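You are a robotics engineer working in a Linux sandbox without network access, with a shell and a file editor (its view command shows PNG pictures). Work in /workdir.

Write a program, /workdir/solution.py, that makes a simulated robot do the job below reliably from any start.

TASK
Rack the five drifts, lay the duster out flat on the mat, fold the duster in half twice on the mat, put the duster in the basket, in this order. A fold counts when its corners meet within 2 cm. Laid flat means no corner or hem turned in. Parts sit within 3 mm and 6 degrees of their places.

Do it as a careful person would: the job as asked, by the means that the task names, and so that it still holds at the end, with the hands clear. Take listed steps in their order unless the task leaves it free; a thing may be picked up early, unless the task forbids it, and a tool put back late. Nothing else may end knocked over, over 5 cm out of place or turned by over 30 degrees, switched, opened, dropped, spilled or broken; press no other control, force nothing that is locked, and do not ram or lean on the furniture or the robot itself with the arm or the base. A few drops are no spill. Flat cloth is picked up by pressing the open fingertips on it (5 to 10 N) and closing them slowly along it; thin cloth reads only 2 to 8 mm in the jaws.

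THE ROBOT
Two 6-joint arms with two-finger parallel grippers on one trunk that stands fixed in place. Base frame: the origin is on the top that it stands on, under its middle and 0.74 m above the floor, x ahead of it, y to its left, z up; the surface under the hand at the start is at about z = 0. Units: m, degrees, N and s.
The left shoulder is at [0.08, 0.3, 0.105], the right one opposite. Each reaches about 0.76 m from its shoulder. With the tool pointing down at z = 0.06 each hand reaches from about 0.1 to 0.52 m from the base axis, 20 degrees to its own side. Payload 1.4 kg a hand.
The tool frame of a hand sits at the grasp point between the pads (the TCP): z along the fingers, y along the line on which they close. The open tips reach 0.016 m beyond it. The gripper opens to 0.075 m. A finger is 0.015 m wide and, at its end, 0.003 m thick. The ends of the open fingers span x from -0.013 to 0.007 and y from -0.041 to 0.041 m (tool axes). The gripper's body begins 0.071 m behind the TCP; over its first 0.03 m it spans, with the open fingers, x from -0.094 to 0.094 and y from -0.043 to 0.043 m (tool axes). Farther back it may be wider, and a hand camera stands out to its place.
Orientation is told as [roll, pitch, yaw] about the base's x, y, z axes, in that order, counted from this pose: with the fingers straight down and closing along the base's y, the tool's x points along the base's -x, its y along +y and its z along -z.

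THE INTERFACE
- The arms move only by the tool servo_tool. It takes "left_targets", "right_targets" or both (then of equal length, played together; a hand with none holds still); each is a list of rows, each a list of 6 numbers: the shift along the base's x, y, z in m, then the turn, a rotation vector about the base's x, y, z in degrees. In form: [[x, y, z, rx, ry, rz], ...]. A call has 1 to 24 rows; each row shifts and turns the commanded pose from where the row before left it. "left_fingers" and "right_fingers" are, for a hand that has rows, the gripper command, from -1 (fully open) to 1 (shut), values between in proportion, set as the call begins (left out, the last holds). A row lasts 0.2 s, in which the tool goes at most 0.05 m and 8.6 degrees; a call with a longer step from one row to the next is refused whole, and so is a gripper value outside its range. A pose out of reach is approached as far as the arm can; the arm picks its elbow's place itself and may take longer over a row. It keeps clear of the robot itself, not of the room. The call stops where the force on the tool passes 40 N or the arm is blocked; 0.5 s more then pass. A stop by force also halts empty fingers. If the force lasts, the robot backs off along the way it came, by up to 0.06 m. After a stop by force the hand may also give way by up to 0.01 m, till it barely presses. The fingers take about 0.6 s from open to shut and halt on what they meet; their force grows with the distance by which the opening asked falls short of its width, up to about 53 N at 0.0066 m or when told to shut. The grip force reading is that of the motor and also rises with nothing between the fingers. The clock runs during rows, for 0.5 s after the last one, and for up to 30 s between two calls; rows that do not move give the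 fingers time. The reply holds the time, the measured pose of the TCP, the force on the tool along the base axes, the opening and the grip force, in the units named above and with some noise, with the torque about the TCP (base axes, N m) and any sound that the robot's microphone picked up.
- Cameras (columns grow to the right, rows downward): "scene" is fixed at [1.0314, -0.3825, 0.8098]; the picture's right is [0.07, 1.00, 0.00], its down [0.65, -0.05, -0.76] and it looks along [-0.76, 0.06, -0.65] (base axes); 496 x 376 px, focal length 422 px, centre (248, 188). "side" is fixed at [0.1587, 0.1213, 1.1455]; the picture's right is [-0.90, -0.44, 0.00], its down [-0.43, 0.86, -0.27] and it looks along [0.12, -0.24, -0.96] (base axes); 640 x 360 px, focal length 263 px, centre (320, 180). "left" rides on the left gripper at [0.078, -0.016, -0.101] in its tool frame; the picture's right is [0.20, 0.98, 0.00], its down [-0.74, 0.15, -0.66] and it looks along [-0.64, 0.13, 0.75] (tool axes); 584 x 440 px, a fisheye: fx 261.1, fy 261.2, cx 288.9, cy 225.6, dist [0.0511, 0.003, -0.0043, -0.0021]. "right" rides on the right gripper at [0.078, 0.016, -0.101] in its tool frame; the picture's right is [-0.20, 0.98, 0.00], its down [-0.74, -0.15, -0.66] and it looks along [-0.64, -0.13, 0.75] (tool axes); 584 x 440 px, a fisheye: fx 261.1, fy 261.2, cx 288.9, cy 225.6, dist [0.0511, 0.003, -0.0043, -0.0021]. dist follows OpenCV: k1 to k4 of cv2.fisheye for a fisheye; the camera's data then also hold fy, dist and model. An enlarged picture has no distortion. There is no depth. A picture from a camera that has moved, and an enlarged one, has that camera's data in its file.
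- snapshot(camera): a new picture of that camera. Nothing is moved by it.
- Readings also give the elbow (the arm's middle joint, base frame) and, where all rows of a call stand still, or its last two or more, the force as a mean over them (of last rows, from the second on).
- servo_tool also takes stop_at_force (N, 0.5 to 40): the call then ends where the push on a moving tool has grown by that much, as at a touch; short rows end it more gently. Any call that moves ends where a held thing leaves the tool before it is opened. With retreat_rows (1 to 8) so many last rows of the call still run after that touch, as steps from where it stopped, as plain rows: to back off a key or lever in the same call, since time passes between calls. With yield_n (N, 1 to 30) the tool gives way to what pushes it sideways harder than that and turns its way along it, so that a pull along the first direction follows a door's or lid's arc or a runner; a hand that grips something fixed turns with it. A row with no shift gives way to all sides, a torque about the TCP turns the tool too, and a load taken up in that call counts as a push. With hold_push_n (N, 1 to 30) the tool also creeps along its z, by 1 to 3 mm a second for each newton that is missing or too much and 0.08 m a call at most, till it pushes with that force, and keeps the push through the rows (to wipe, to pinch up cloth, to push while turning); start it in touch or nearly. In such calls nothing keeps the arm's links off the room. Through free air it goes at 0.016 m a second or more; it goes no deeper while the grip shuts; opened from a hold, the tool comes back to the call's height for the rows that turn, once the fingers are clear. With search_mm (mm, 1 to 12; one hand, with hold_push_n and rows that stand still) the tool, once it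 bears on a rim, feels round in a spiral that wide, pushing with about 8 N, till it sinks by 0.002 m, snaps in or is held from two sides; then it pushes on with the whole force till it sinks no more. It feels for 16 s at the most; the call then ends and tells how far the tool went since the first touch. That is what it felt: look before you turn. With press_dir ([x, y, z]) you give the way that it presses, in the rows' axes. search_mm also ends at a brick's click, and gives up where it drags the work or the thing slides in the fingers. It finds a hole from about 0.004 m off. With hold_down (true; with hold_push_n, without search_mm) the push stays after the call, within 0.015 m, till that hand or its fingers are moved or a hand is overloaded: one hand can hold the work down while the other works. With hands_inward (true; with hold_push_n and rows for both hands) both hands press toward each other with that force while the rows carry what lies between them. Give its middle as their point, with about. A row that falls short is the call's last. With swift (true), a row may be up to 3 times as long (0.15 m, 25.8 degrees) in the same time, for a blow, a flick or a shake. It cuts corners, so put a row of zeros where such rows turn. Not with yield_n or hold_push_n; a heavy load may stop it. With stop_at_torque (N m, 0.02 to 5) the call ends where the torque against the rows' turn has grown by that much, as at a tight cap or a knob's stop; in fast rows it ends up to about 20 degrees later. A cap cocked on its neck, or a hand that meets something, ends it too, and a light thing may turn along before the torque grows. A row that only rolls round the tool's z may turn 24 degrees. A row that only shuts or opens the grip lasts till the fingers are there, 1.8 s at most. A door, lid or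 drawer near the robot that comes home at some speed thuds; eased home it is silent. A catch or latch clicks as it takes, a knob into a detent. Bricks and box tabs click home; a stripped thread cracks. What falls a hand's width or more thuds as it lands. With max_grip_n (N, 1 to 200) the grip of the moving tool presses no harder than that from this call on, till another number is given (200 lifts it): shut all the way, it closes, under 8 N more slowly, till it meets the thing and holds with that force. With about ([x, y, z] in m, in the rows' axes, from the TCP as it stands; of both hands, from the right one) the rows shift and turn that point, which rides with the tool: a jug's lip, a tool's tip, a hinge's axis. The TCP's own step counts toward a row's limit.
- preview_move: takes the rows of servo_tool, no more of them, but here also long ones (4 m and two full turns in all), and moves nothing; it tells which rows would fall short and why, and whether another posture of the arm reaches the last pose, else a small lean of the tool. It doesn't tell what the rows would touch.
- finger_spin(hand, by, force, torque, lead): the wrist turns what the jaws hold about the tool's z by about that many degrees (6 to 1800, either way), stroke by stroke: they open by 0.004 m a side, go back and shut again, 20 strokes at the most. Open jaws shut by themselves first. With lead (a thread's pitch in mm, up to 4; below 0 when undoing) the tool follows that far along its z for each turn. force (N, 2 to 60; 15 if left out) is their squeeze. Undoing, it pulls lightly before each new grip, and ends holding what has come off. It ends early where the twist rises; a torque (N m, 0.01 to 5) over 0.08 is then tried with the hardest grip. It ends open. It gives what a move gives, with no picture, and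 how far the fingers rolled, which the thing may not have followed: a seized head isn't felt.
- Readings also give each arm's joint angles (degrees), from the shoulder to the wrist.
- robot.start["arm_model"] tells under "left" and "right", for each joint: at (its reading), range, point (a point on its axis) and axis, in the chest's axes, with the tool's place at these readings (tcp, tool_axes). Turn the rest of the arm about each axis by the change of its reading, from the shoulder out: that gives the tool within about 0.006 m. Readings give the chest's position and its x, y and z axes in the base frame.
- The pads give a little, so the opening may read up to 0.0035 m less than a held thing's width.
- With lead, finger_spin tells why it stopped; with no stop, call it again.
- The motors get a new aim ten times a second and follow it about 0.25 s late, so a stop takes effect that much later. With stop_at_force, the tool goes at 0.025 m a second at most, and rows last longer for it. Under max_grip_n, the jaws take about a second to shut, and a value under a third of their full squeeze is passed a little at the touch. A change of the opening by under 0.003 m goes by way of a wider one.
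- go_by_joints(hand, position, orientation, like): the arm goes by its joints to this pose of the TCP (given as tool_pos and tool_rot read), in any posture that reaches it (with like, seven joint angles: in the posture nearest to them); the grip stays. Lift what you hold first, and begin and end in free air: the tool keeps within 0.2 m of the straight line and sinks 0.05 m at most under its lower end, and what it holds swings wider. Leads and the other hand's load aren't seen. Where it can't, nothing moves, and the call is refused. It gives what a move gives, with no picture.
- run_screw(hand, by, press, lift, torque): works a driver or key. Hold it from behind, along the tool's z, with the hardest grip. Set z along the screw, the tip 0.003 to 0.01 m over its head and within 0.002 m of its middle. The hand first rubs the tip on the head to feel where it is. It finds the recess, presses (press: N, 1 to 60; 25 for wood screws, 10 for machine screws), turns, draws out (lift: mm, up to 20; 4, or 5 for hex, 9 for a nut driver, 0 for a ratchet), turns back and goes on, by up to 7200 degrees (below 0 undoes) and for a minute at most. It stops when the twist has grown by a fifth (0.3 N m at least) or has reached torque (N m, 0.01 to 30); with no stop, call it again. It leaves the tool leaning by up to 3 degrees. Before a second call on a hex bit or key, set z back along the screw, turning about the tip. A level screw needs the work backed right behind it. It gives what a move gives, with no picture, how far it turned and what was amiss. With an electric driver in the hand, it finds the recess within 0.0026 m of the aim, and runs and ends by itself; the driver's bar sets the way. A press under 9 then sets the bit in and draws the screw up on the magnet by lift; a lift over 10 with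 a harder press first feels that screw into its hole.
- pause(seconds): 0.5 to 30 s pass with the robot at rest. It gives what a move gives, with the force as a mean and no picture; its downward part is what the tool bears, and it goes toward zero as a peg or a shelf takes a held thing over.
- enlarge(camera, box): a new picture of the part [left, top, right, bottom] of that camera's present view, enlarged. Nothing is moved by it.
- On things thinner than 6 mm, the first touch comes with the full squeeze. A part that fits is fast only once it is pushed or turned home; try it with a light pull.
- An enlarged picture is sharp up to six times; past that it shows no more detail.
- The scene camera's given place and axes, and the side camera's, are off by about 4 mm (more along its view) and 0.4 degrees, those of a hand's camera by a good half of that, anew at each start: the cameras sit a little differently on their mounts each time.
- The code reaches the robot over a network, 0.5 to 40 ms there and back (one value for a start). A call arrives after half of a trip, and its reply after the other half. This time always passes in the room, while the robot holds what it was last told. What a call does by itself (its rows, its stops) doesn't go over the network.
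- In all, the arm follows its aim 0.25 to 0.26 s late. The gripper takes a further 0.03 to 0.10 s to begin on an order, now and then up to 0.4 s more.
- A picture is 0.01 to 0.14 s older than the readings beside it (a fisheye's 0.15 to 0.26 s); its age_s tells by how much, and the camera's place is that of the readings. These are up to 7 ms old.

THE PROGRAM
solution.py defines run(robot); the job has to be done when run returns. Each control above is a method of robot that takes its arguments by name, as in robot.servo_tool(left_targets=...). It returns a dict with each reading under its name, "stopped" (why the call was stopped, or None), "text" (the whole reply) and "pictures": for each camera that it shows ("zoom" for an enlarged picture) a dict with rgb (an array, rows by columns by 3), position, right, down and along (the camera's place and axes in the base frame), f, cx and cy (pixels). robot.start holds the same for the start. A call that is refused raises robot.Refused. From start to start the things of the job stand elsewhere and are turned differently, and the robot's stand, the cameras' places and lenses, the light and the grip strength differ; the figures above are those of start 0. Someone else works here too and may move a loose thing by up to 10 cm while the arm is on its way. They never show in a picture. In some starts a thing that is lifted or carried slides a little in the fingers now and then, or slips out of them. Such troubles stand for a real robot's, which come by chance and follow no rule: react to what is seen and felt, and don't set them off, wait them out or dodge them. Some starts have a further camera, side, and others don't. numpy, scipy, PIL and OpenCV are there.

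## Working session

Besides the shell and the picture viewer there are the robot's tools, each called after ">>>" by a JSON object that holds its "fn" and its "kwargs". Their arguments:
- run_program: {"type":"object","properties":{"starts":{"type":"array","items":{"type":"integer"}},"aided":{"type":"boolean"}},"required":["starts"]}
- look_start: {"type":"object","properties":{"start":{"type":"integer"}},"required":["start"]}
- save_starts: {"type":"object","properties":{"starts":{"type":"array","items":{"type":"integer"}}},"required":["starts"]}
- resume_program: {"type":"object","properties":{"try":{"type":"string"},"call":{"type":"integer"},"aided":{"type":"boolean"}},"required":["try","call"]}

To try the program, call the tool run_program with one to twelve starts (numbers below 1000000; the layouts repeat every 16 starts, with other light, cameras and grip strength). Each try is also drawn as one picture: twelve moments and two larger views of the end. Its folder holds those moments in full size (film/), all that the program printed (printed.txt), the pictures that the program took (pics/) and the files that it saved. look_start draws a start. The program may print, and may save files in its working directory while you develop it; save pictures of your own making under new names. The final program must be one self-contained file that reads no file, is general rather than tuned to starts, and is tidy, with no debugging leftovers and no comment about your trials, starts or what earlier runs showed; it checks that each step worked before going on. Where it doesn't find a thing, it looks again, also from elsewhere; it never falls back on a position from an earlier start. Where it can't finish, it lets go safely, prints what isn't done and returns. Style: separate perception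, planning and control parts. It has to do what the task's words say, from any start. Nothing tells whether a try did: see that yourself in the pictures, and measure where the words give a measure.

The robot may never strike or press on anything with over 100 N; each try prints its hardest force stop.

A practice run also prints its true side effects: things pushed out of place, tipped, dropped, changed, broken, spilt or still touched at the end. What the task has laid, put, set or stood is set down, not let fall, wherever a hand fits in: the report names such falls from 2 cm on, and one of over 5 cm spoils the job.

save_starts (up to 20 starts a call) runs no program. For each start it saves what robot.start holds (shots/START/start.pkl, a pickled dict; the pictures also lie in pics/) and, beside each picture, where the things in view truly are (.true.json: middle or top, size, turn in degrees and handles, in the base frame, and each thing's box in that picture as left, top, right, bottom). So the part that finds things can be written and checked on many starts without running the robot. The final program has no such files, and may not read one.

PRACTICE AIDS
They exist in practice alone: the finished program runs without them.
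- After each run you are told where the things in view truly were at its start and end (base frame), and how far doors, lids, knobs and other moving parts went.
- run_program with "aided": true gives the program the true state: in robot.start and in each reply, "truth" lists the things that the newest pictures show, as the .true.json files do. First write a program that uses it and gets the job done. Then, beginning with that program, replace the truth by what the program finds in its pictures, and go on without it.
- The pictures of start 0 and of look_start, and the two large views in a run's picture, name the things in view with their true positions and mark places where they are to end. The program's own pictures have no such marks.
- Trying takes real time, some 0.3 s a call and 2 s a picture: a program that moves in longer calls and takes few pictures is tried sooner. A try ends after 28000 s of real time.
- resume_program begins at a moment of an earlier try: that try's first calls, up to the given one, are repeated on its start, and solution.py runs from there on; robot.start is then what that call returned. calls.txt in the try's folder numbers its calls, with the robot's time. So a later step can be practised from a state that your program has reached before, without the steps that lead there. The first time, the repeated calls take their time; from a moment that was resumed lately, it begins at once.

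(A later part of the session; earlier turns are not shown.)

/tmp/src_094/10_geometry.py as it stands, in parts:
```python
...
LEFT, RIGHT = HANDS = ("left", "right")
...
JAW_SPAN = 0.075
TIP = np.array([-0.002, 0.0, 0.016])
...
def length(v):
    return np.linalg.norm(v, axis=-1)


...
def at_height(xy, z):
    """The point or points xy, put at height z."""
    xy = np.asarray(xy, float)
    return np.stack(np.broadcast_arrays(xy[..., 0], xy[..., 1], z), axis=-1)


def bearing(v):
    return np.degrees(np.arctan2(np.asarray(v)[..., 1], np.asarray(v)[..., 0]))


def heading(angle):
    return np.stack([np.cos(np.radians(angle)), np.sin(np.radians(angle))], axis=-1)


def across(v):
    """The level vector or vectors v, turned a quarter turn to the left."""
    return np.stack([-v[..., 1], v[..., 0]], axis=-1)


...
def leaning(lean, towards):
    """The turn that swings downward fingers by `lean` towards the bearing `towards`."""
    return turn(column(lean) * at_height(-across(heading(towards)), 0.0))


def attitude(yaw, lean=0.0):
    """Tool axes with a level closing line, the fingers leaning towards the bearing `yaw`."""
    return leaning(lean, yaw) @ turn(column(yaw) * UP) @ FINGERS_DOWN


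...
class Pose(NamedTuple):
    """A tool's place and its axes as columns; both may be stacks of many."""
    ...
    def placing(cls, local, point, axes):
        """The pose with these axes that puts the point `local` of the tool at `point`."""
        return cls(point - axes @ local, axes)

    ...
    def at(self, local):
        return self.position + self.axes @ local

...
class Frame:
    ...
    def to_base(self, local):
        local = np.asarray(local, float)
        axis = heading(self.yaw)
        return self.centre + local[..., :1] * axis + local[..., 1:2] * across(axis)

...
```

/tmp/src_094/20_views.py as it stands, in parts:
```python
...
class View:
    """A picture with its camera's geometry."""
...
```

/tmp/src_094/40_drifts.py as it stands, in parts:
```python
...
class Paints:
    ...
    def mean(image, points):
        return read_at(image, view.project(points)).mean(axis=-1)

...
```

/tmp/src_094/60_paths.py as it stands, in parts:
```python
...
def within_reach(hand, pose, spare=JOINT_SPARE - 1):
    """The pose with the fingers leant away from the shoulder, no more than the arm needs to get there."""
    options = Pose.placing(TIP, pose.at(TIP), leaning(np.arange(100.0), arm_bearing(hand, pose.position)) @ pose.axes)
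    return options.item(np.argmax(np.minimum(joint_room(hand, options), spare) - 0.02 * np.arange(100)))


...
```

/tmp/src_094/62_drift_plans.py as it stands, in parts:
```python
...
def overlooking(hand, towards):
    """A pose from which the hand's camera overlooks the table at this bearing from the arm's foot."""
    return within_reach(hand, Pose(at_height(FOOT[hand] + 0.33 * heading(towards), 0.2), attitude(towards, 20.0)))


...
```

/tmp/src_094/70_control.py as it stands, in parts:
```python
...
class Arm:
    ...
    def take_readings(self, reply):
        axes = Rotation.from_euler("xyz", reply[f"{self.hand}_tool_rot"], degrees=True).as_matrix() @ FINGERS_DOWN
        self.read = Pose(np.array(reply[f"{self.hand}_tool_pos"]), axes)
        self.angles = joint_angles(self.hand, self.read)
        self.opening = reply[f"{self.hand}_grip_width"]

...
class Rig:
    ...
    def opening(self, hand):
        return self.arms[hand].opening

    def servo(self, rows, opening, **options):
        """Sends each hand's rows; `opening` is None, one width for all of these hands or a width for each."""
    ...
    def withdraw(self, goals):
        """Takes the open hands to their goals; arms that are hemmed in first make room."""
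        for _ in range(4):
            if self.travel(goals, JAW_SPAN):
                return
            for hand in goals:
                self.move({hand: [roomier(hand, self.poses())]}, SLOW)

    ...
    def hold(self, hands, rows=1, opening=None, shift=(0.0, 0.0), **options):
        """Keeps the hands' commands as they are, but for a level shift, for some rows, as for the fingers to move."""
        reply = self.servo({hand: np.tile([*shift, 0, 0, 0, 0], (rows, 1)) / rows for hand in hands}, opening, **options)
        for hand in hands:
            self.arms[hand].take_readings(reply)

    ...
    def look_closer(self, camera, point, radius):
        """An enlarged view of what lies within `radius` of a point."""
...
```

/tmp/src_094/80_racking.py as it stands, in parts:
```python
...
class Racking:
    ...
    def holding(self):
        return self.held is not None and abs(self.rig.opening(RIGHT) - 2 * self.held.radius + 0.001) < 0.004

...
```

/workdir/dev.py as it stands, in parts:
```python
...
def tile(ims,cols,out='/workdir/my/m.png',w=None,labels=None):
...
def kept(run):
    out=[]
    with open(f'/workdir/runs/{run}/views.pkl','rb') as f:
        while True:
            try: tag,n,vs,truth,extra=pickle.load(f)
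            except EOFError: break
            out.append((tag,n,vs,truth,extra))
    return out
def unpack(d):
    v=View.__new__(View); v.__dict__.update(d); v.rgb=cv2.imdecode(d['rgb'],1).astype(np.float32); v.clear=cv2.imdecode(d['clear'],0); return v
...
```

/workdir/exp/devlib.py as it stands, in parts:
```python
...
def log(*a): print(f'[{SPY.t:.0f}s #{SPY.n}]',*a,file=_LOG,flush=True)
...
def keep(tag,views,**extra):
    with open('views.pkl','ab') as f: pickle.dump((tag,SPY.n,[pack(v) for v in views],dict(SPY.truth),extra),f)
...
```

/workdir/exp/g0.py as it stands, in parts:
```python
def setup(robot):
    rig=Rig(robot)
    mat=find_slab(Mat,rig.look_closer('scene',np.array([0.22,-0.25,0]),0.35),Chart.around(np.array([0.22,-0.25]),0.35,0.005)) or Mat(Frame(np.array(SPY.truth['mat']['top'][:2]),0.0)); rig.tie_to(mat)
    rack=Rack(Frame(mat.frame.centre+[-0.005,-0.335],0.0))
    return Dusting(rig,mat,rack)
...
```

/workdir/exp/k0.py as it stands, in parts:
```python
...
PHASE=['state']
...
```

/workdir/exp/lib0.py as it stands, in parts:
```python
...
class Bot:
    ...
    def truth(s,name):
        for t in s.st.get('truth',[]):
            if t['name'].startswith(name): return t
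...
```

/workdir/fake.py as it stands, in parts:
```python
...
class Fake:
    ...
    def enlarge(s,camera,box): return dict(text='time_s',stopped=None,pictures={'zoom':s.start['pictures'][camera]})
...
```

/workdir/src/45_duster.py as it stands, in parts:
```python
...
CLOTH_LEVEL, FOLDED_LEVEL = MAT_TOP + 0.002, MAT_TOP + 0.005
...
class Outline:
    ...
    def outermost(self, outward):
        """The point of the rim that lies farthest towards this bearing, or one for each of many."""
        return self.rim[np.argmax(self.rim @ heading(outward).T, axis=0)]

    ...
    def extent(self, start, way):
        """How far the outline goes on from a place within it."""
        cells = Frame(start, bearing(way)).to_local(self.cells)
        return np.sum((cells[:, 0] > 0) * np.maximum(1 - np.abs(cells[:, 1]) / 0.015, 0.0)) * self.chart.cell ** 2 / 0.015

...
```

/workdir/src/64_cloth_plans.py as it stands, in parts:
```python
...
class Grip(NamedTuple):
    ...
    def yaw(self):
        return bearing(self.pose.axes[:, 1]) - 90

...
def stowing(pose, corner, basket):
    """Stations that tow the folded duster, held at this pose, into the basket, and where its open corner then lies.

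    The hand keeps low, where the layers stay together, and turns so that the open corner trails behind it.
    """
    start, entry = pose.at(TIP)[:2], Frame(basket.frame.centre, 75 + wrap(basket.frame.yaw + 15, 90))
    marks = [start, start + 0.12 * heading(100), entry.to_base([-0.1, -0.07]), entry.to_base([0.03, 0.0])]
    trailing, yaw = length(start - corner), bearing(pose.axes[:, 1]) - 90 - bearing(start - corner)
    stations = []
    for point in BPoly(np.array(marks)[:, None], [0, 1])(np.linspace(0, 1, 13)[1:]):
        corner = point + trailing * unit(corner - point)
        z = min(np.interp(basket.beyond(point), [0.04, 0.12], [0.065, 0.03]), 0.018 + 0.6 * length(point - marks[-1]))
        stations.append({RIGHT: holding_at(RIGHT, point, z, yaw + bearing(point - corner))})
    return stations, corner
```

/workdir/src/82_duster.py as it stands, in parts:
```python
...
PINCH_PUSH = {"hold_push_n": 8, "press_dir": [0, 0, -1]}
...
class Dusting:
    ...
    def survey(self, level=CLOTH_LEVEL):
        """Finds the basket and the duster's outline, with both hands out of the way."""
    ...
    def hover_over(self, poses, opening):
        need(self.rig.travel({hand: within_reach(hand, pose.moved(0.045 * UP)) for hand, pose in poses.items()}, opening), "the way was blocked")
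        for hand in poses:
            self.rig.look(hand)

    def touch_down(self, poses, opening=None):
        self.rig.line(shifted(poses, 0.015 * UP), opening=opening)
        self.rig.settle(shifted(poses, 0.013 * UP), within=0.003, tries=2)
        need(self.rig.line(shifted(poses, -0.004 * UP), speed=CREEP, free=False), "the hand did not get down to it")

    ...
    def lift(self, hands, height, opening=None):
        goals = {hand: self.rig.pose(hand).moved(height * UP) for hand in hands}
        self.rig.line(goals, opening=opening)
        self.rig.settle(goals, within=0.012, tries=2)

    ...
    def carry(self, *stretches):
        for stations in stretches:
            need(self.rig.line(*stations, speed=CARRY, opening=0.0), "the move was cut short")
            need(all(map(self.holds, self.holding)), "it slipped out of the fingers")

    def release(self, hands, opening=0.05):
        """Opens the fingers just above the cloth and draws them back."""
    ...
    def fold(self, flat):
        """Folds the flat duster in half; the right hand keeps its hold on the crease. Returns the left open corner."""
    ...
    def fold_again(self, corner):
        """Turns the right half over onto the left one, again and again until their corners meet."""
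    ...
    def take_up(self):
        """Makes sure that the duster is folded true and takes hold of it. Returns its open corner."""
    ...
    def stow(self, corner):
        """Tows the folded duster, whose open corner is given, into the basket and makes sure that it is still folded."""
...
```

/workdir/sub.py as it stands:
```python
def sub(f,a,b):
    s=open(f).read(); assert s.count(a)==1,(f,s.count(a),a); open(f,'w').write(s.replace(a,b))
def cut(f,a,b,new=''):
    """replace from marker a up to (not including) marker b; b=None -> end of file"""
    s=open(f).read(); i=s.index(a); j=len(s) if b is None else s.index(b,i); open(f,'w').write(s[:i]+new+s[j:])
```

View /workdir/my/m.png

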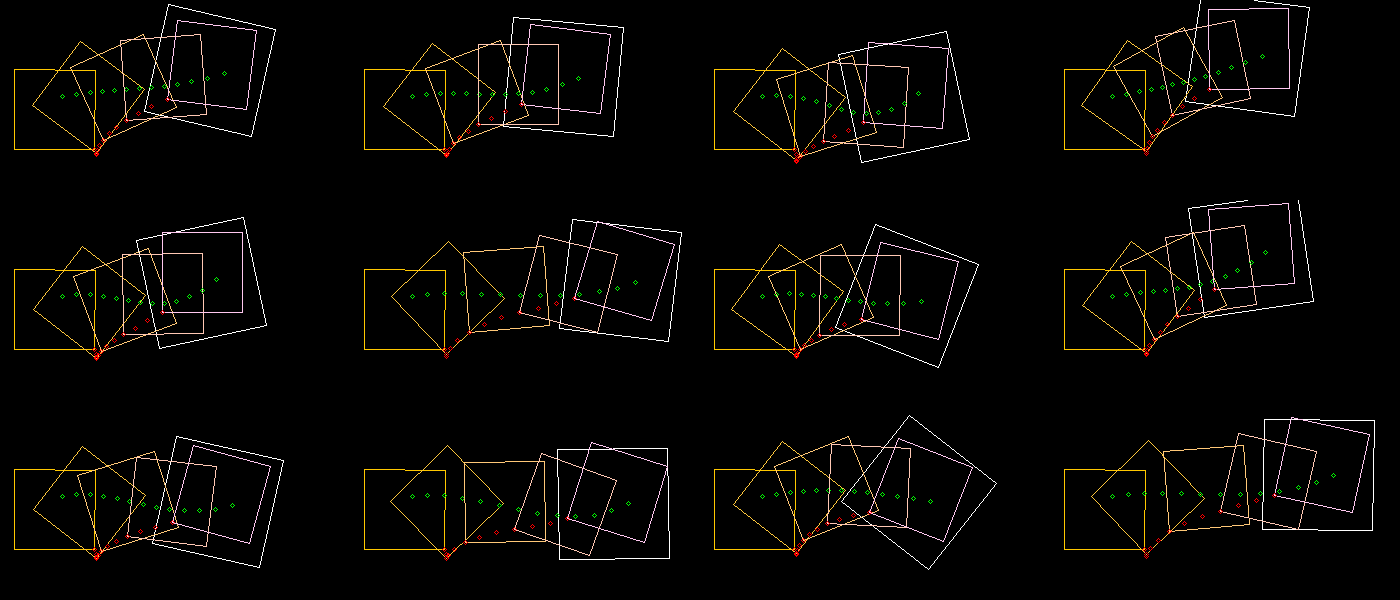

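```bash
cd /workdir; python3 - <<'F'
from sub import *
sub('src/64_cloth_plans.py',"start + 0.12 * heading(100), entry.to_base([-0.1, -0.07]), entry.to_base([0.03, 0.0])","start + 0.1 * heading(125), entry.to_base([-0.09, -0.09]), entry.to_base([0.028, -0.008])")
F
cat > exp/t4.py <<'F'
VAR=dict()
def main(robot):
    D=setup(robot); PHASE[0]='fold_again'; D.stow(D.take_up())
F
cat > exp/t1.py <<'F'
VAR=dict()
def main(robot):
    D=setup(robot); D.history=['hem','back']
    D.fold_again(D.fold(D.survey())); D.stow(D.take_up())
F
./mk r0 g0 k0 w0 t4; cat seq.py; python3 seq.py 093
```

```text
import re,glob,sys
for r in sorted(glob.glob(f'/workdir/runs/{sys.argv[1]}_*')):
    out=[]
    for l in open(r+'/log.txt'):
        if m:=re.search(r'MOVED (\w+)',l): out.append({'tip':'K','diagonal':'D','edge':'E','rim':'R','hem':'S'}.get(m[1],m[1]))
        elif m:=re.search(r'area .* open ([\d.]+)',l): out.append(str(round(100*float(m[1]))))
        elif m:=re.search(r'SAY The duster: (.*)\.',l): out.append('<'+m[1][:22]+'>')
        elif 'STROKED' in l: out.append('b')
        elif 'SPREAD True' in l: out.append('*')
        elif m:=re.search(r'PHASE (\w+)',l): out.append('['+m[1]+']')
        elif m:=re.search(r'\[(\d+)s.*RACKED',l): out.append('t'+m[1])
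    print(r[-7:],' '.join(out))
tart118 [flatten] 19 K 34 K 48 D 54 E 73 69 b 92 b 92 b 92 S 65 60 b 92 S 58 <too little of it lies > 36 K 39 D 57 E 60 60 b 69 b 71 b 73 S 62 58 b 93 b 94 b 95 S 75 71 b 95 b 97 b
tart119 [flatten] 19 K 53 K 43 D 41 E 51 46 K 38 D 42 E 38 <too little of it lies > 24 K 36 D 43 E 65 64 b 91 b 94 b 95 S 69 65 b 89 K 49 D 46 E 67 67 b 86 S 49 <too little of it lies > 36 K 46 D 38 E 61 60 b
tart120 [flatten] 20 K 33 D 53 E 59 54 b 88 K 51 D 46 E 68 67 b 84 S 58 52 b 89 S 77 71 b 94 b 94 S 75 69 b 96 D 50 E 66 64 b 85 S 53 <too little of it lies > 42 K 42 D 49 E 74 73 b 94 b
tart121 [flatten] 20 K 27 K 35 D 39 E 44 <too little of it lies > 31 K 41 D 42 E 63 61 b 85 S 55 <too little of it lies > 40 K 34 D 43 E 63 61 b 81 S 57 53 b 70 b 74 K 42 D 45 E 52 50 b 79 b 86 S 70 64 b 97 b
tart122 [flatten] 23 K 46 D 33 E 72 67 b 97 b 97 S 79 74 b 100 b 100 S 79 73 b 100 b 100 [fold] fold 52 <the first fold is not > [flatten] 53 S 77 74 b 96 b 95 S 78 74 b 99 b 99 b 100 S 78 74 b 96 D 52 E 41 <too little of it lies > 30 K 36 D 24 K
tart123 [flatten] 21 K 42 K 44 D 49 E 59 57 b 74 b 76 S 58 53 b 83 b 98 b 99 [fold] fold 50 [fold_again] 25 25 24 24 <the second fold is not> [flatten] 24 K 20 K 22 K 35 K 32 K 41 D 46 E 66 63 b 90 S 72 65 b 100 b 100 [fold] fold 48 [fold_again] 24 25 24 25 25 25 <the second fold is not> [flatten] 25 K
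tart124 [flatten] 18 K 39 K 38 K 35 D 47 E 53 49 K 48 D 48 E 39 <too little of it lies > 34 K 37 D 46 E 57 55 b 80 S 60 56 b 88 S 63 56 b 95 b 94 b 92 S 78 72 b 88 D 47 E 71 70 b 93 b
tart125 [flatten] 21 K 32 K 47 D 45 E 65 62 b 94 b 95 b 95 S 73 67 b 98 b 100 [fold] fold 49 [fold_again] 26 24 26 26 <the second fold is not> [flatten] 26 K 18 K 21 K 25 K 33 K 36 K 39 K 44 D 52 E 66 62 b 77 S 51 <too little of it lies > 42 K 37 D
tart126 [flatten] 19 K 41 K 32 K 38 K 36 K 38 K 40 D 48 E 53 52 b 70 b 73 S 55 55 b 60 b 81 S 63 60 b 97 b 99 b 98 [fold] fold 51 [fold_again] 27 26 25 25 25 25 [stow] [done]
tart127 [flatten] 20 K 30 K 31 K 52 D 47 E 60 60 b 84 S 53 46 K 52 D 48 E 39 <too little of it lies > 31 K 36 D 50 E 66 65 b 84 b 82 S 73 67 b 93 b 90 S 80 74 b 95 b 94 b 94 S 80 74 b
tart128 [flatten] 20 K 30 K 34 D 30 K 36 D 36 E 66 66 b 93 S 61 <too little of it lies > 38 K 48 D 49 E 38 <too little of it lies > 27 K 36 D 37 K 44 D 27 K 42 D 44 E 71 71 b 95 b 99 [fold] fold 50 [fold_again] 24 24 23 23 23 24 [stow] <it does not lie folded> [flatten] 31 31 K
tart129 [flatten] 23 K 34 K 41 D 38 K 37 D 48 E 69 67 b 85 S 64 61 b 94 b 97 b 96 S 78 73 b 100 b 100 [fold] fold 50 [fold_again] 25 26 26 [stow] <it does not lie folded> [flatten] 23 23 K 38 D 48 E 67 65 b 95 S 57 <too little of it lies > 39 K 43 D 45 E 65
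```

>>> {"fn": "resume_program", "kwargs": {"try": "114_start122", "call": 475, "aided": true}}

```text
start 122: the program ran to its end; ended at 591 s after 44 calls; force stops 0; side effects: none; picture: runs/125_start122/film.png
truly, at the start (base frame, m): red bearing drift middle [0.448, -0.59, 0.025], turned -13.0 degrees; purple bearing drift middle [0.331, -0.599, 0.025], turned 35.0 degrees; blue bearing drift middle [0.282, -0.725, 0.025], turned -172.0 degrees; green bearing drift middle [0.322, -0.54, 0.025], turned 99.0 degrees; orange bearing drift middle [0.421, -0.654, 0.025], turned 47.0 degrees; duster middle [0.21, -0.313, 0.023], its own corners [[0.149, -0.327, 0.005], [0.118, -0.255, 0.009], [0.226, -0.354, 0.048], [0.298, -0.379, 0.004]], 23% lying open; mat top [0.22, -0.3, 0.003], turned 90.0 degrees; cloth basket top [0.304, 0.116, 0.004], turned 77.0 degrees; basket middle [0.304, 0.116, 0.02], turned 77.0 degrees; clipboard middle [-0.105, -0.72, 0.009], turned 176.0 degrees
truly, at the end (base frame, m): red bearing drift middle [0.227, -0.683, 0.033], turned -37.0 degrees; purple bearing drift middle [0.227, -0.635, 0.033], turned 20.0 degrees; blue bearing drift middle [0.227, -0.587, 0.033], turned -172.0 degrees; green bearing drift middle [0.175, -0.663, 0.033], turned 35.0 degrees; orange bearing drift middle [0.175, -0.607, 0.033], turned 17.0 degrees; duster middle [0.311, 0.106, 0.01], its own corners [[0.362, 0.023, 0.014], [0.37, 0.022, 0.01], [0.376, 0.023, 0.009], [0.362, 0.007, 0.005]], 26% lying open; mat top [0.22, -0.3, 0.003], turned 90.0 degrees; cloth basket top [0.304, 0.116, 0.004], turned 77.0 degrees
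CRASH Mishap('it does not lie folded in the basket') [('g', 2294), ('g', 2343), ('stow', 2219), ('need', 1788)]
real 109 cpu 6
```

```bash
cd /workdir; ./folds 1 4 300
```

```text
125_start122
[543s #10]   QUART True 2 [162.0,162.0] 0.267 [[2,-1,4],[-2,2,8],[-3,3,9],[3,-4,11]] max 9 xy 8
[570s #28] SCOOPED 0.0078 [[3,1,4],[-1,3,8],[-1,2,9],[1,-5,12]] max 10 xy 8
[589s #39] BASKET [[-6,-12,5],[8,4,9],[2,3,10],[-6,4,14]] max 22 xy 21
[590s #41]   QUART False 18 [157.8,171.2] 0.258 [[-6,-12,5],[8,4,9],[2,3,10],[-6,4,14]] max 22 xy 21
[590s #42]   QUART False 18 [162.1,170.0] 0.265 [[-6,-12,5],[8,4,9],[2,3,10],[-6,4,14]] max 22 xy 21
[590s #44] SAY CRASH Mishap('it does not lie folded in the basket') [('g',2294),('g',2343),('stow',2219),('need',1788)]
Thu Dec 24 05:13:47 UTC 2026
```

```bash
cd /workdir; cat > exp/s4.py <<'F'
VAR=dict()
REF=[None]
def rel(tag=''):
    c=np.array(SPY.truth['duster']['own_corners'])
    if REF[0] is None: REF[0]=(c[:,2].argsort(),c.mean(axis=0)[:2])
    c=c[REF[0][0]]; m=c.mean(axis=0)[:2]
    log(tag,(1000*(c-at_height(m,0.0))).round().astype(int).tolist(),'max',round(1000*max(length(a-b) for a in c for b in c)))
def sweep(D,edge,d,yaw,opening=0.066,depth=0.056,push=8,tilt=5,steps=6,pre=0.017,extra=0.004,roll=0.0):
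    rig=D.rig; P=dict(PINCH_PUSH,hold_push_n=push)
    pose=within_reach(RIGHT,Pose.placing(TIP,at_height(edge+(depth-opening/2)*d,CLOTH_LEVEL),leaning(tilt,bearing(d))@attitude(yaw)))
    D.hover_over({RIGHT:pose},JAW_SPAN)
    D.touch_down({RIGHT:pose},opening); rig.hold([RIGHT],rows=5,**P)
    def tl(pic=False):
        if pic: keep('z',[View(SPY.enlarge(camera=RIGHT,box=[199,125,379,261])['pictures']['zoom'])])
        i=(rig.pose(RIGHT).at(TIP)[:2]-edge)@d; w=rig.opening(RIGHT)
        (rel if pic else log)(f"tilt {np.degrees(np.arcsin(rig.pose(RIGHT).axes[:2,2]@d)):.1f} in {1000*(i+w/2):.0f} z {1000*rig.pose(RIGHT).at(TIP)[2]:.1f} w {1000*w:.1f} g {SPY.last['right_grasp_force']}")
    rig.hold([RIGHT],rows=2,shift=pre*d,**P)
    for k in range(1,steps+1):
        r=rig.servo({RIGHT:[[*(d*opening/2/steps),0,*(-across(d)*roll/steps),0]]},opening*(1-k/steps),**P); rig.arms[RIGHT].take_readings(r)
        if k>=steps-3: tl(k!=steps-2)
    if extra: rig.hold([RIGHT],rows=3,opening=0.0,shift=extra*d); tl()
    D.holding.add(RIGHT); D.lift([RIGHT],0.025,opening=0.0); tl(True)
def main(robot):
    log(VAR)
    D=setup(robot); rig=D.rig; o=D.survey(FOLDED_LEVEL); PHASE[0]='x'; rel('start')
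    def Z(tag='',p=None): keep('z',[rig.look_closer('scene',rig.pose(RIGHT).at(TIP)*[1,1,0.5] if p is None else at_height(p,0.01),0.15)]); rel(f'{tag} w {rig.opening(RIGHT)}')
    d=heading(o.yaw()); m=o.middle+VAR.get('side',0.015)*across(d); edge=m-o.extent(m,-d)*d; d=heading(o.yaw()+VAR.get('d',0))
    sweep(D,edge,d,bearing(d)+90,**VAR.get('k',{}))
    rig.withdraw({LEFT: overlooking(LEFT, 45)})
    st,c=stowing(rig.pose(RIGHT),o.outermost(45),D.basket)
    D.carry(st[:5]); Z(); D.carry(st[5:])
    D.release([RIGHT],0.025); Z('end',D.basket.frame.centre)
F
./var s4 "side=0.015"
```

```text
(no output)
```

>>> {"fn": "resume_program", "kwargs": {"try": "114_start122", "call": 475, "aided": true}}

```text
start 122: the program ran to its end; ended at 585 s after 38 calls; force stops 0; side effects: none; picture: runs/126_start122/film.png
truly, at the start (base frame, m): red bearing drift middle [0.448, -0.59, 0.025], turned -13.0 degrees; purple bearing drift middle [0.331, -0.599, 0.025], turned 35.0 degrees; blue bearing drift middle [0.282, -0.725, 0.025], turned -172.0 degrees; green bearing drift middle [0.322, -0.54, 0.025], turned 99.0 degrees; orange bearing drift middle [0.421, -0.654, 0.025], turned 47.0 degrees; duster middle [0.21, -0.313, 0.023], its own corners [[0.149, -0.327, 0.005], [0.118, -0.255, 0.009], [0.226, -0.354, 0.048], [0.298, -0.379, 0.004]], 23% lying open; mat top [0.22, -0.3, 0.003], turned 90.0 degrees; cloth basket top [0.304, 0.116, 0.004], turned 77.0 degrees; basket middle [0.304, 0.116, 0.02], turned 77.0 degrees; clipboard middle [-0.105, -0.72, 0.009], turned 176.0 degrees
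truly, at the end (base frame, m): red bearing drift middle [0.227, -0.683, 0.033], turned -37.0 degrees; purple bearing drift middle [0.227, -0.635, 0.033], turned 20.0 degrees; blue bearing drift middle [0.227, -0.587, 0.033], turned -172.0 degrees; green bearing drift middle [0.175, -0.663, 0.033], turned 35.0 degrees; orange bearing drift middle [0.175, -0.607, 0.033], turned 17.0 degrees; duster middle [0.297, 0.11, 0.01], its own corners [[0.338, 0.019, 0.012], [0.347, 0.017, 0.008], [0.349, 0.019, 0.007], [0.346, 0.018, 0.005]], 25% lying open; mat top [0.22, -0.3, 0.003], turned 90.0 degrees; cloth basket top [0.304, 0.116, 0.004], turned 77.0 degrees; basket middle [0.304, 0.116, 0.02], turned 77.0 degrees
real 71 cpu 3
```

```bash
cd /workdir; ./var s4 "side=-0.03,d=15"
```

```text
(no output)
```

>>> {"fn": "resume_program", "kwargs": {"try": "114_start122", "call": 475, "aided": true}}

```text
start 122: the program ran to its end; ended at 585 s after 38 calls; force stops 0; side effects: none; picture: runs/127_start122/film.png
truly, at the start (base frame, m): red bearing drift middle [0.448, -0.59, 0.025], turned -13.0 degrees; purple bearing drift middle [0.331, -0.599, 0.025], turned 35.0 degrees; blue bearing drift middle [0.282, -0.725, 0.025], turned -172.0 degrees; green bearing drift middle [0.322, -0.54, 0.025], turned 99.0 degrees; orange bearing drift middle [0.421, -0.654, 0.025], turned 47.0 degrees; duster middle [0.21, -0.313, 0.023], its own corners [[0.149, -0.327, 0.005], [0.118, -0.255, 0.009], [0.226, -0.354, 0.048], [0.298, -0.379, 0.004]], 23% lying open; mat top [0.22, -0.3, 0.003], turned 90.0 degrees; cloth basket top [0.304, 0.116, 0.004], turned 77.0 degrees; basket middle [0.304, 0.116, 0.02], turned 77.0 degrees; clipboard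 middle [-0.105, -0.72, 0.009], turned 176.0 degrees
truly, at the end (base frame, m): red bearing drift middle [0.227, -0.683, 0.033], turned -37.0 degrees; purple bearing drift middle [0.227, -0.635, 0.033], turned 20.0 degrees; blue bearing drift middle [0.227, -0.587, 0.033], turned -172.0 degrees; green bearing drift middle [0.175, -0.663, 0.033], turned 35.0 degrees; orange bearing drift middle [0.175, -0.607, 0.033], turned 17.0 degrees; duster middle [0.329, 0.098, 0.01], its own corners [[0.382, 0.011, 0.008], [0.387, 0.012, 0.007], [0.388, 0.013, 0.005], [0.345, 0.004, 0.005]], 26% lying open; mat top [0.22, -0.3, 0.003], turned 90.0 degrees; cloth basket top [0.304, 0.116, 0.004], turned 77.0 degrees; basket middle [0.304, 0.116, 0.02], turned 77.0 degrees
real 88 cpu 4
```

```bash
cd /workdir; ./shown 2 6 270
```

```text
126_start122
[542s #2] {'side': 0.015}
[543s #10] start [[2, -1, 4], [-2, 2, 8], [-3, 3, 9], [3, -4, 11]] max 9
[562s #21] tilt 3.7 in 58 z 3.9 w 33.2 g 3.4 [[1, -1, 4], [-1, 1, 7], [-1, 2, 9], [0, -3, 12]] max 8
[563s #22] tilt 4.1 in 60 z 4.0 w 22.1 g 0.0
[564s #24] tilt 4.1 in 60 z 4.1 w 12.8 g 21.5 [[-1, 1, 4], [-1, 2, 6], [-1, 3, 7], [2, -5, 10]] max 8
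[565s #26] tilt 3.2 in 56 z 4.4 w 4.1 g 43.7 [[-2, 1, 4], [-1, 2, 6], [-1, 2, 7], [3, -5, 10]] max 10
[566s #27] tilt 2.4 in 57 z 4.3 w 4.1 g 43.4
[571s #31] tilt 2.5 in 57 z 28.6 w 4.0 g 43.5 [[-3, 2, 4], [-2, 3, 6], [1, 2, 7], [3, -5, 10]] max 11
[578s #34]  w 0.004 [[-1, 3, 4], [1, 3, 6], [2, 1, 7], [-3, -6, 10]] max 11
[585s #38] end w 0.025 [[1, 0, 5], [4, 1, 7], [2, -1, 8], [-7, 1, 12]] max 12
127_start122
[542s #2] {'side': -0.03, 'd': 15}
[543s #10] start [[2, -1, 4], [-2, 2, 8], [-3, 3, 9], [3, -4, 11]] max 9
[562s #21] tilt 3.4 in 60 z 4.5 w 31.4 g 0.1 [[2, -1, 4], [-1, 2, 8], [-3, 3, 9], [3, -4, 11]] max 9
[563s #22] tilt 3.4 in 60 z 4.6 w 21.7 g 1.0
[563s #24] tilt 2.7 in 57 z 4.9 w 12.9 g 17.7 [[2, -1, 4], [-2, 2, 8], [-3, 4, 9], [2, -5, 11]] max 10
[565s #26] tilt 1.3 in 52 z 5.2 w 4.7 g 46.4 [[3, -1, 4], [-2, 3, 8], [-3, 4, 9], [2, -6, 12]] max 10
[566s #27] tilt 0.5 in 52 z 5.3 w 4.7 g 46.5
[571s #31] tilt 0.4 in 51 z 30.6 w 4.3 g 44.5 [[6, -2, 4], [-5, 3, 9], [-3, 3, 11], [3, -4, 12]] max 13
[578s #34]  w 0.0043 [[-8, -6, 4], [-4, 6, 4], [3, 4, 5], [8, -5, 4]] max 16
[585s #38] end w 0.025 [[-31, -6, 5], [12, 3, 5], [11, 2, 7], [6, 1, 8]] max 44
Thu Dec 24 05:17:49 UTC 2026
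```

View /workdir/my/m.png

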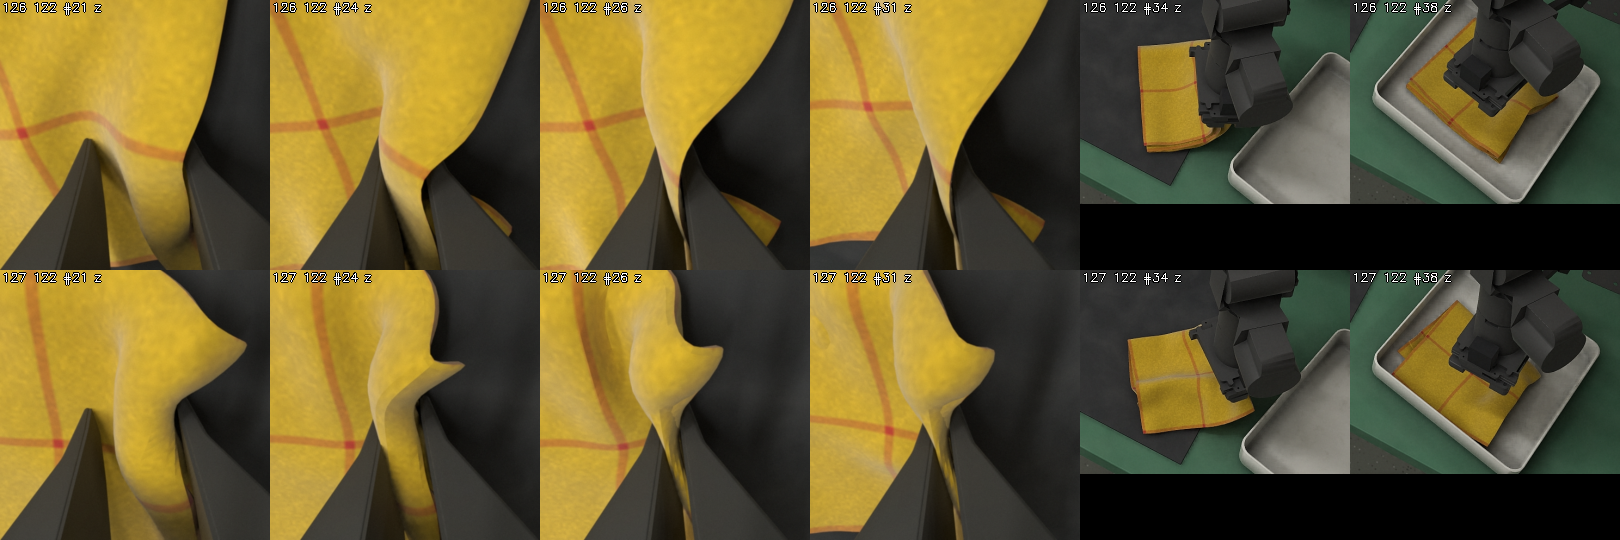

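```bash
cd /workdir; python3 - <<'F'
from sub import *
sub('exp/s4.py',"    rig.withdraw({LEFT: over","    if VAR.get('stop'): return\n    rig.withdraw({LEFT: over")
F
./var s4 "stop=1,side=0.02,k=dict(tilt=7,roll=8)"
```

```text
(no output)
```

>>> {"fn": "resume_program", "kwargs": {"try": "114_start122", "call": 475, "aided": true}}

```text
start 122: the program ran to its end; ended at 571 s after 31 calls; force stops 0; side effects: duster is still touched; picture: runs/128_start122/film.png
truly, at the start (base frame, m): red bearing drift middle [0.448, -0.59, 0.025], turned -13.0 degrees; purple bearing drift middle [0.331, -0.599, 0.025], turned 35.0 degrees; blue bearing drift middle [0.282, -0.725, 0.025], turned -172.0 degrees; green bearing drift middle [0.322, -0.54, 0.025], turned 99.0 degrees; orange bearing drift middle [0.421, -0.654, 0.025], turned 47.0 degrees; duster middle [0.21, -0.313, 0.023], its own corners [[0.149, -0.327, 0.005], [0.118, -0.255, 0.009], [0.226, -0.354, 0.048], [0.298, -0.379, 0.004]], 23% lying open; mat top [0.22, -0.3, 0.003], turned 90.0 degrees; cloth basket top [0.304, 0.116, 0.004], turned 77.0 degrees; basket middle [0.304, 0.116, 0.02], turned 77.0 degrees; clipboard middle [-0.105, -0.72, 0.009], turned 176.0 degrees
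truly, at the end (base frame, m): red bearing drift middle [0.227, -0.683, 0.033], turned -37.0 degrees; purple bearing drift middle [0.227, -0.635, 0.033], turned 20.0 degrees; blue bearing drift middle [0.227, -0.587, 0.033], turned -172.0 degrees; green bearing drift middle [0.175, -0.663, 0.033], turned 35.0 degrees; orange bearing drift middle [0.175, -0.607, 0.033], turned 17.0 degrees; duster middle [0.323, -0.206, 0.016], its own corners [[0.381, -0.132, 0.012], [0.379, -0.128, 0.008], [0.394, -0.131, 0.01], [0.4, -0.133, 0.004]], 22% lying open; mat top [0.22, -0.3, 0.003], turned 90.0 degrees; cloth basket top [0.304, 0.116, 0.004], turned 77.0 degrees; basket middle [0.304, 0.116, 0.02], turned 77.0 degrees
real 59 cpu 3
```

```bash
cd /workdir; ./var s4 "stop=1,side=0.012,k=dict(tilt=7,roll=8)"
```

```text
(no output)
```

>>> {"fn": "resume_program", "kwargs": {"try": "114_start122", "call": 475, "aided": true}}

```text
start 122: the program ran to its end; ended at 572 s after 31 calls; force stops 0; side effects: duster is still touched; picture: runs/129_start122/film.png
truly, at the start (base frame, m): red bearing drift middle [0.448, -0.59, 0.025], turned -13.0 degrees; purple bearing drift middle [0.331, -0.599, 0.025], turned 35.0 degrees; blue bearing drift middle [0.282, -0.725, 0.025], turned -172.0 degrees; green bearing drift middle [0.322, -0.54, 0.025], turned 99.0 degrees; orange bearing drift middle [0.421, -0.654, 0.025], turned 47.0 degrees; duster middle [0.21, -0.313, 0.023], its own corners [[0.149, -0.327, 0.005], [0.118, -0.255, 0.009], [0.226, -0.354, 0.048], [0.298, -0.379, 0.004]], 23% lying open; mat top [0.22, -0.3, 0.003], turned 90.0 degrees; cloth basket top [0.304, 0.116, 0.004], turned 77.0 degrees; basket middle [0.304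, 0.116, 0.02], turned 77.0 degrees; clipboard middle [-0.105, -0.72, 0.009], turned 176.0 degrees
truly, at the end (base frame, m): red bearing drift middle [0.227, -0.683, 0.033], turned -37.0 degrees; purple bearing drift middle [0.227, -0.635, 0.033], turned 20.0 degrees; blue bearing drift middle [0.227, -0.587, 0.033], turned -172.0 degrees; green bearing drift middle [0.175, -0.663, 0.033], turned 35.0 degrees; orange bearing drift middle [0.175, -0.607, 0.033], turned 17.0 degrees; duster middle [0.33, -0.209, 0.015], its own corners [[0.398, -0.139, 0.011], [0.396, -0.132, 0.008], [0.397, -0.132, 0.006], [0.398, -0.133, 0.004]], 22% lying open; mat top [0.22, -0.3, 0.003], turned 90.0 degrees; cloth basket top [0.304, 0.116, 0.004], turned 77.0 degrees; basket middle [0.304, 0.116, 0.02], turned 77.0 degrees
real 45 cpu 3
```

```bash
cd /workdir; ./var s4 "side=0.03,k=dict(tilt=7,roll=8)"
```

```text
(no output)
```

>>> {"fn": "resume_program", "kwargs": {"try": "114_start122", "call": 475, "aided": true}}

```text
start 122: the program ran to its end; ended at 582 s after 36 calls; force stops 0; side effects: none; picture: runs/130_start122/film.png
truly, at the start (base frame, m): red bearing drift middle [0.448, -0.59, 0.025], turned -13.0 degrees; purple bearing drift middle [0.331, -0.599, 0.025], turned 35.0 degrees; blue bearing drift middle [0.282, -0.725, 0.025], turned -172.0 degrees; green bearing drift middle [0.322, -0.54, 0.025], turned 99.0 degrees; orange bearing drift middle [0.421, -0.654, 0.025], turned 47.0 degrees; duster middle [0.21, -0.313, 0.023], its own corners [[0.149, -0.327, 0.005], [0.118, -0.255, 0.009], [0.226, -0.354, 0.048], [0.298, -0.379, 0.004]], 23% lying open; mat top [0.22, -0.3, 0.003], turned 90.0 degrees; cloth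 basket top [0.304, 0.116, 0.004], turned 77.0 degrees; basket middle [0.304, 0.116, 0.02], turned 77.0 degrees; clipboard middle [-0.105, -0.72, 0.009], turned 176.0 degrees
truly, at the end (base frame, m): red bearing drift middle [0.227, -0.683, 0.033], turned -37.0 degrees; purple bearing drift middle [0.227, -0.635, 0.033], turned 20.0 degrees; blue bearing drift middle [0.227, -0.587, 0.033], turned -172.0 degrees; green bearing drift middle [0.175, -0.663, 0.033], turned 35.0 degrees; orange bearing drift middle [0.175, -0.607, 0.033], turned 17.0 degrees; duster middle [0.301, 0.109, 0.01], its own corners [[0.369, 0.042, 0.011], [0.377, 0.045, 0.008], [0.382, 0.038, 0.005], [0.362, 0.015, 0.005]], 27% lying open; mat top [0.22, -0.3, 0.003], turned 90.0 degrees; cloth basket top [0.304, 0.116, 0.004], turned 77.0 degrees; basket middle [0.304, 0.116, 0.02], turned 77.0 degrees
real 72 cpu 4
```

```bash
cd /workdir; ./shown 3 8 200
```

```text
128_start122
[542s #2] {'stop': 1, 'side': 0.02, 'k': {'tilt': 7, 'roll': 8}}
[543s #10] start [[2, -1, 4], [-2, 2, 8], [-3, 3, 9], [3, -4, 11]] max 9
[561s #19]   STOPPED: stopped in row 1 (right hand): the held thing left the tool; the commanded pose is now the measured one
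[562s #21] tilt 4.2 in 42 z 6.4 w 36.0 g 0.2 [[6, -2, 4], [2, 0, 9], [-4, 3, 9], [-4, -2, 13]] max 13
[563s #22] tilt 5.0 in 38 z 6.3 w 20.9 g 0.0
[564s #24] tilt 6.3 in 38 z 6.1 w 11.2 g 0.0 [[8, -3, 4], [4, -1, 9], [-6, 4, 8], [-5, -1, 13]] max 16
[565s #26] tilt 6.9 in 38 z 6.5 w 4.2 g 52.1 [[8, -3, 4], [4, -1, 9], [-6, 4, 8], [-5, -1, 12]] max 16
[566s #27] tilt 6.9 in 38 z 6.1 w 4.2 g 51.2
[571s #31] tilt 6.7 in 37 z 30.6 w 3.8 g 51.5 [[12, -2, 4], [6, 0, 10], [-10, 3, 8], [-8, -1, 12]] max 22
129_start122
[542s #2] {'stop': 1, 'side': 0.012, 'k': {'tilt': 7, 'roll': 8}}
[543s #10] start [[2, -1, 4], [-2, 2, 8], [-3, 3, 9], [3, -4, 11]] max 9
[562s #21] tilt 5.5 in 44 z 5.5 w 30.7 g 3.3 [[3, -1, 4], [0, 1, 8], [-2, 2, 9], [0, -3, 13]] max 10
[563s #22] tilt 6.9 in 45 z 5.3 w 20.6 g 0.9
[564s #24] tilt 8.6 in 49 z 6.0 w 12.0 g 7.7 [[2, -1, 4], [-1, 1, 8], [-1, 2, 9], [0, -3, 12]] max 8
[566s #26] tilt 8.5 in 47 z 6.1 w 7.7 g 34.8 [[2, -1, 4], [-1, 1, 8], [-1, 2, 9], [0, -3, 12]] max 8
[567s #27] tilt 8.5 in 47 z 5.8 w 7.7 g 34.8
[572s #31] tilt 8.8 in 46 z 31.5 w 3.6 g 12.8 [[1, 1, 4], [0, 2, 6], [-1, 2, 8], [1, -5, 11]] max 9
130_start122
[542s #2] {'side': 0.03, 'k': {'tilt': 7, 'roll': 8}}
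[543s #10] start [[2, -1, 4], [-2, 2, 8], [-3, 3, 9], [3, -4, 11]] max 9
[562s #20]   STOPPED: stopped in row 1 (right hand): the held thing left the tool; the commanded pose is now the measured one
[562s #21] tilt 5.5 in 46 z 6.2 w 35.4 g 4.0 [[4, -1, 4], [-1, 1, 8], [-4, 3, 9], [1, -3, 12]] max 9
[563s #22] tilt 6.1 in 41 z 6.6 w 21.5 g 0.0
[564s #24] tilt 6.8 in 40 z 5.8 w 13.6 g 0.0 [[6, -2, 4], [2, 0, 9], [-5, 3, 9], [-3, -2, 13]] max 13
[566s #26] tilt 9.6 in 46 z 7.7 w 3.1 g 51.8 [[6, -3, 4], [1, 0, 9], [-5, 4, 9], [-2, -2, 12]] max 13
[567s #27] tilt 9.6 in 47 z 6.3 w 3.1 g 52.1
[568s #29] tilt 9.5 in 54 z 37.6 w 3.1 g 52.3 [[1, -2, 4], [-1, 2, 5], [-2, 3, 6], [1, -3, 9]] max 7
[576s #32]  w 0.0031 [[1, -21, 4], [2, 8, 4], [-1, 11, 6], [-3, 3, 8]] max 32
[582s #36] end w 0.0251 [[-11, -20, 5], [10, 3, 5], [5, 10, 8], [-4, 7, 11]] max 34
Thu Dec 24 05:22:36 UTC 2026
```

View /workdir/my/m.png

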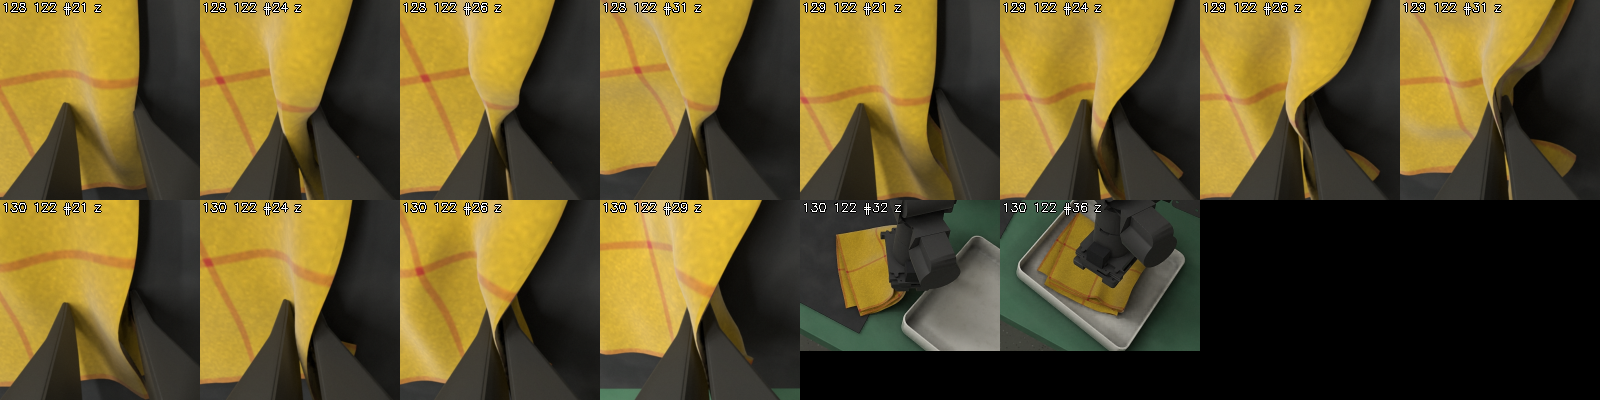

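```bash
cd /workdir; python3 - <<'F'
from dev import *
R=[]
for run in ['125_start122','122_start122','119_start122','120_start122','124_start122']:
    tag,n,vs,tr,ex=kept(run)[-1]
    R+=[(unpack(v).rgb,f'{run} #{n} {tag} {tr["duster"]["top_z"]}') for v in vs]
tile([r[0] for r in R],3,w=520,labels=[r[1] for r in R])
F
```

```text
(no output)
```

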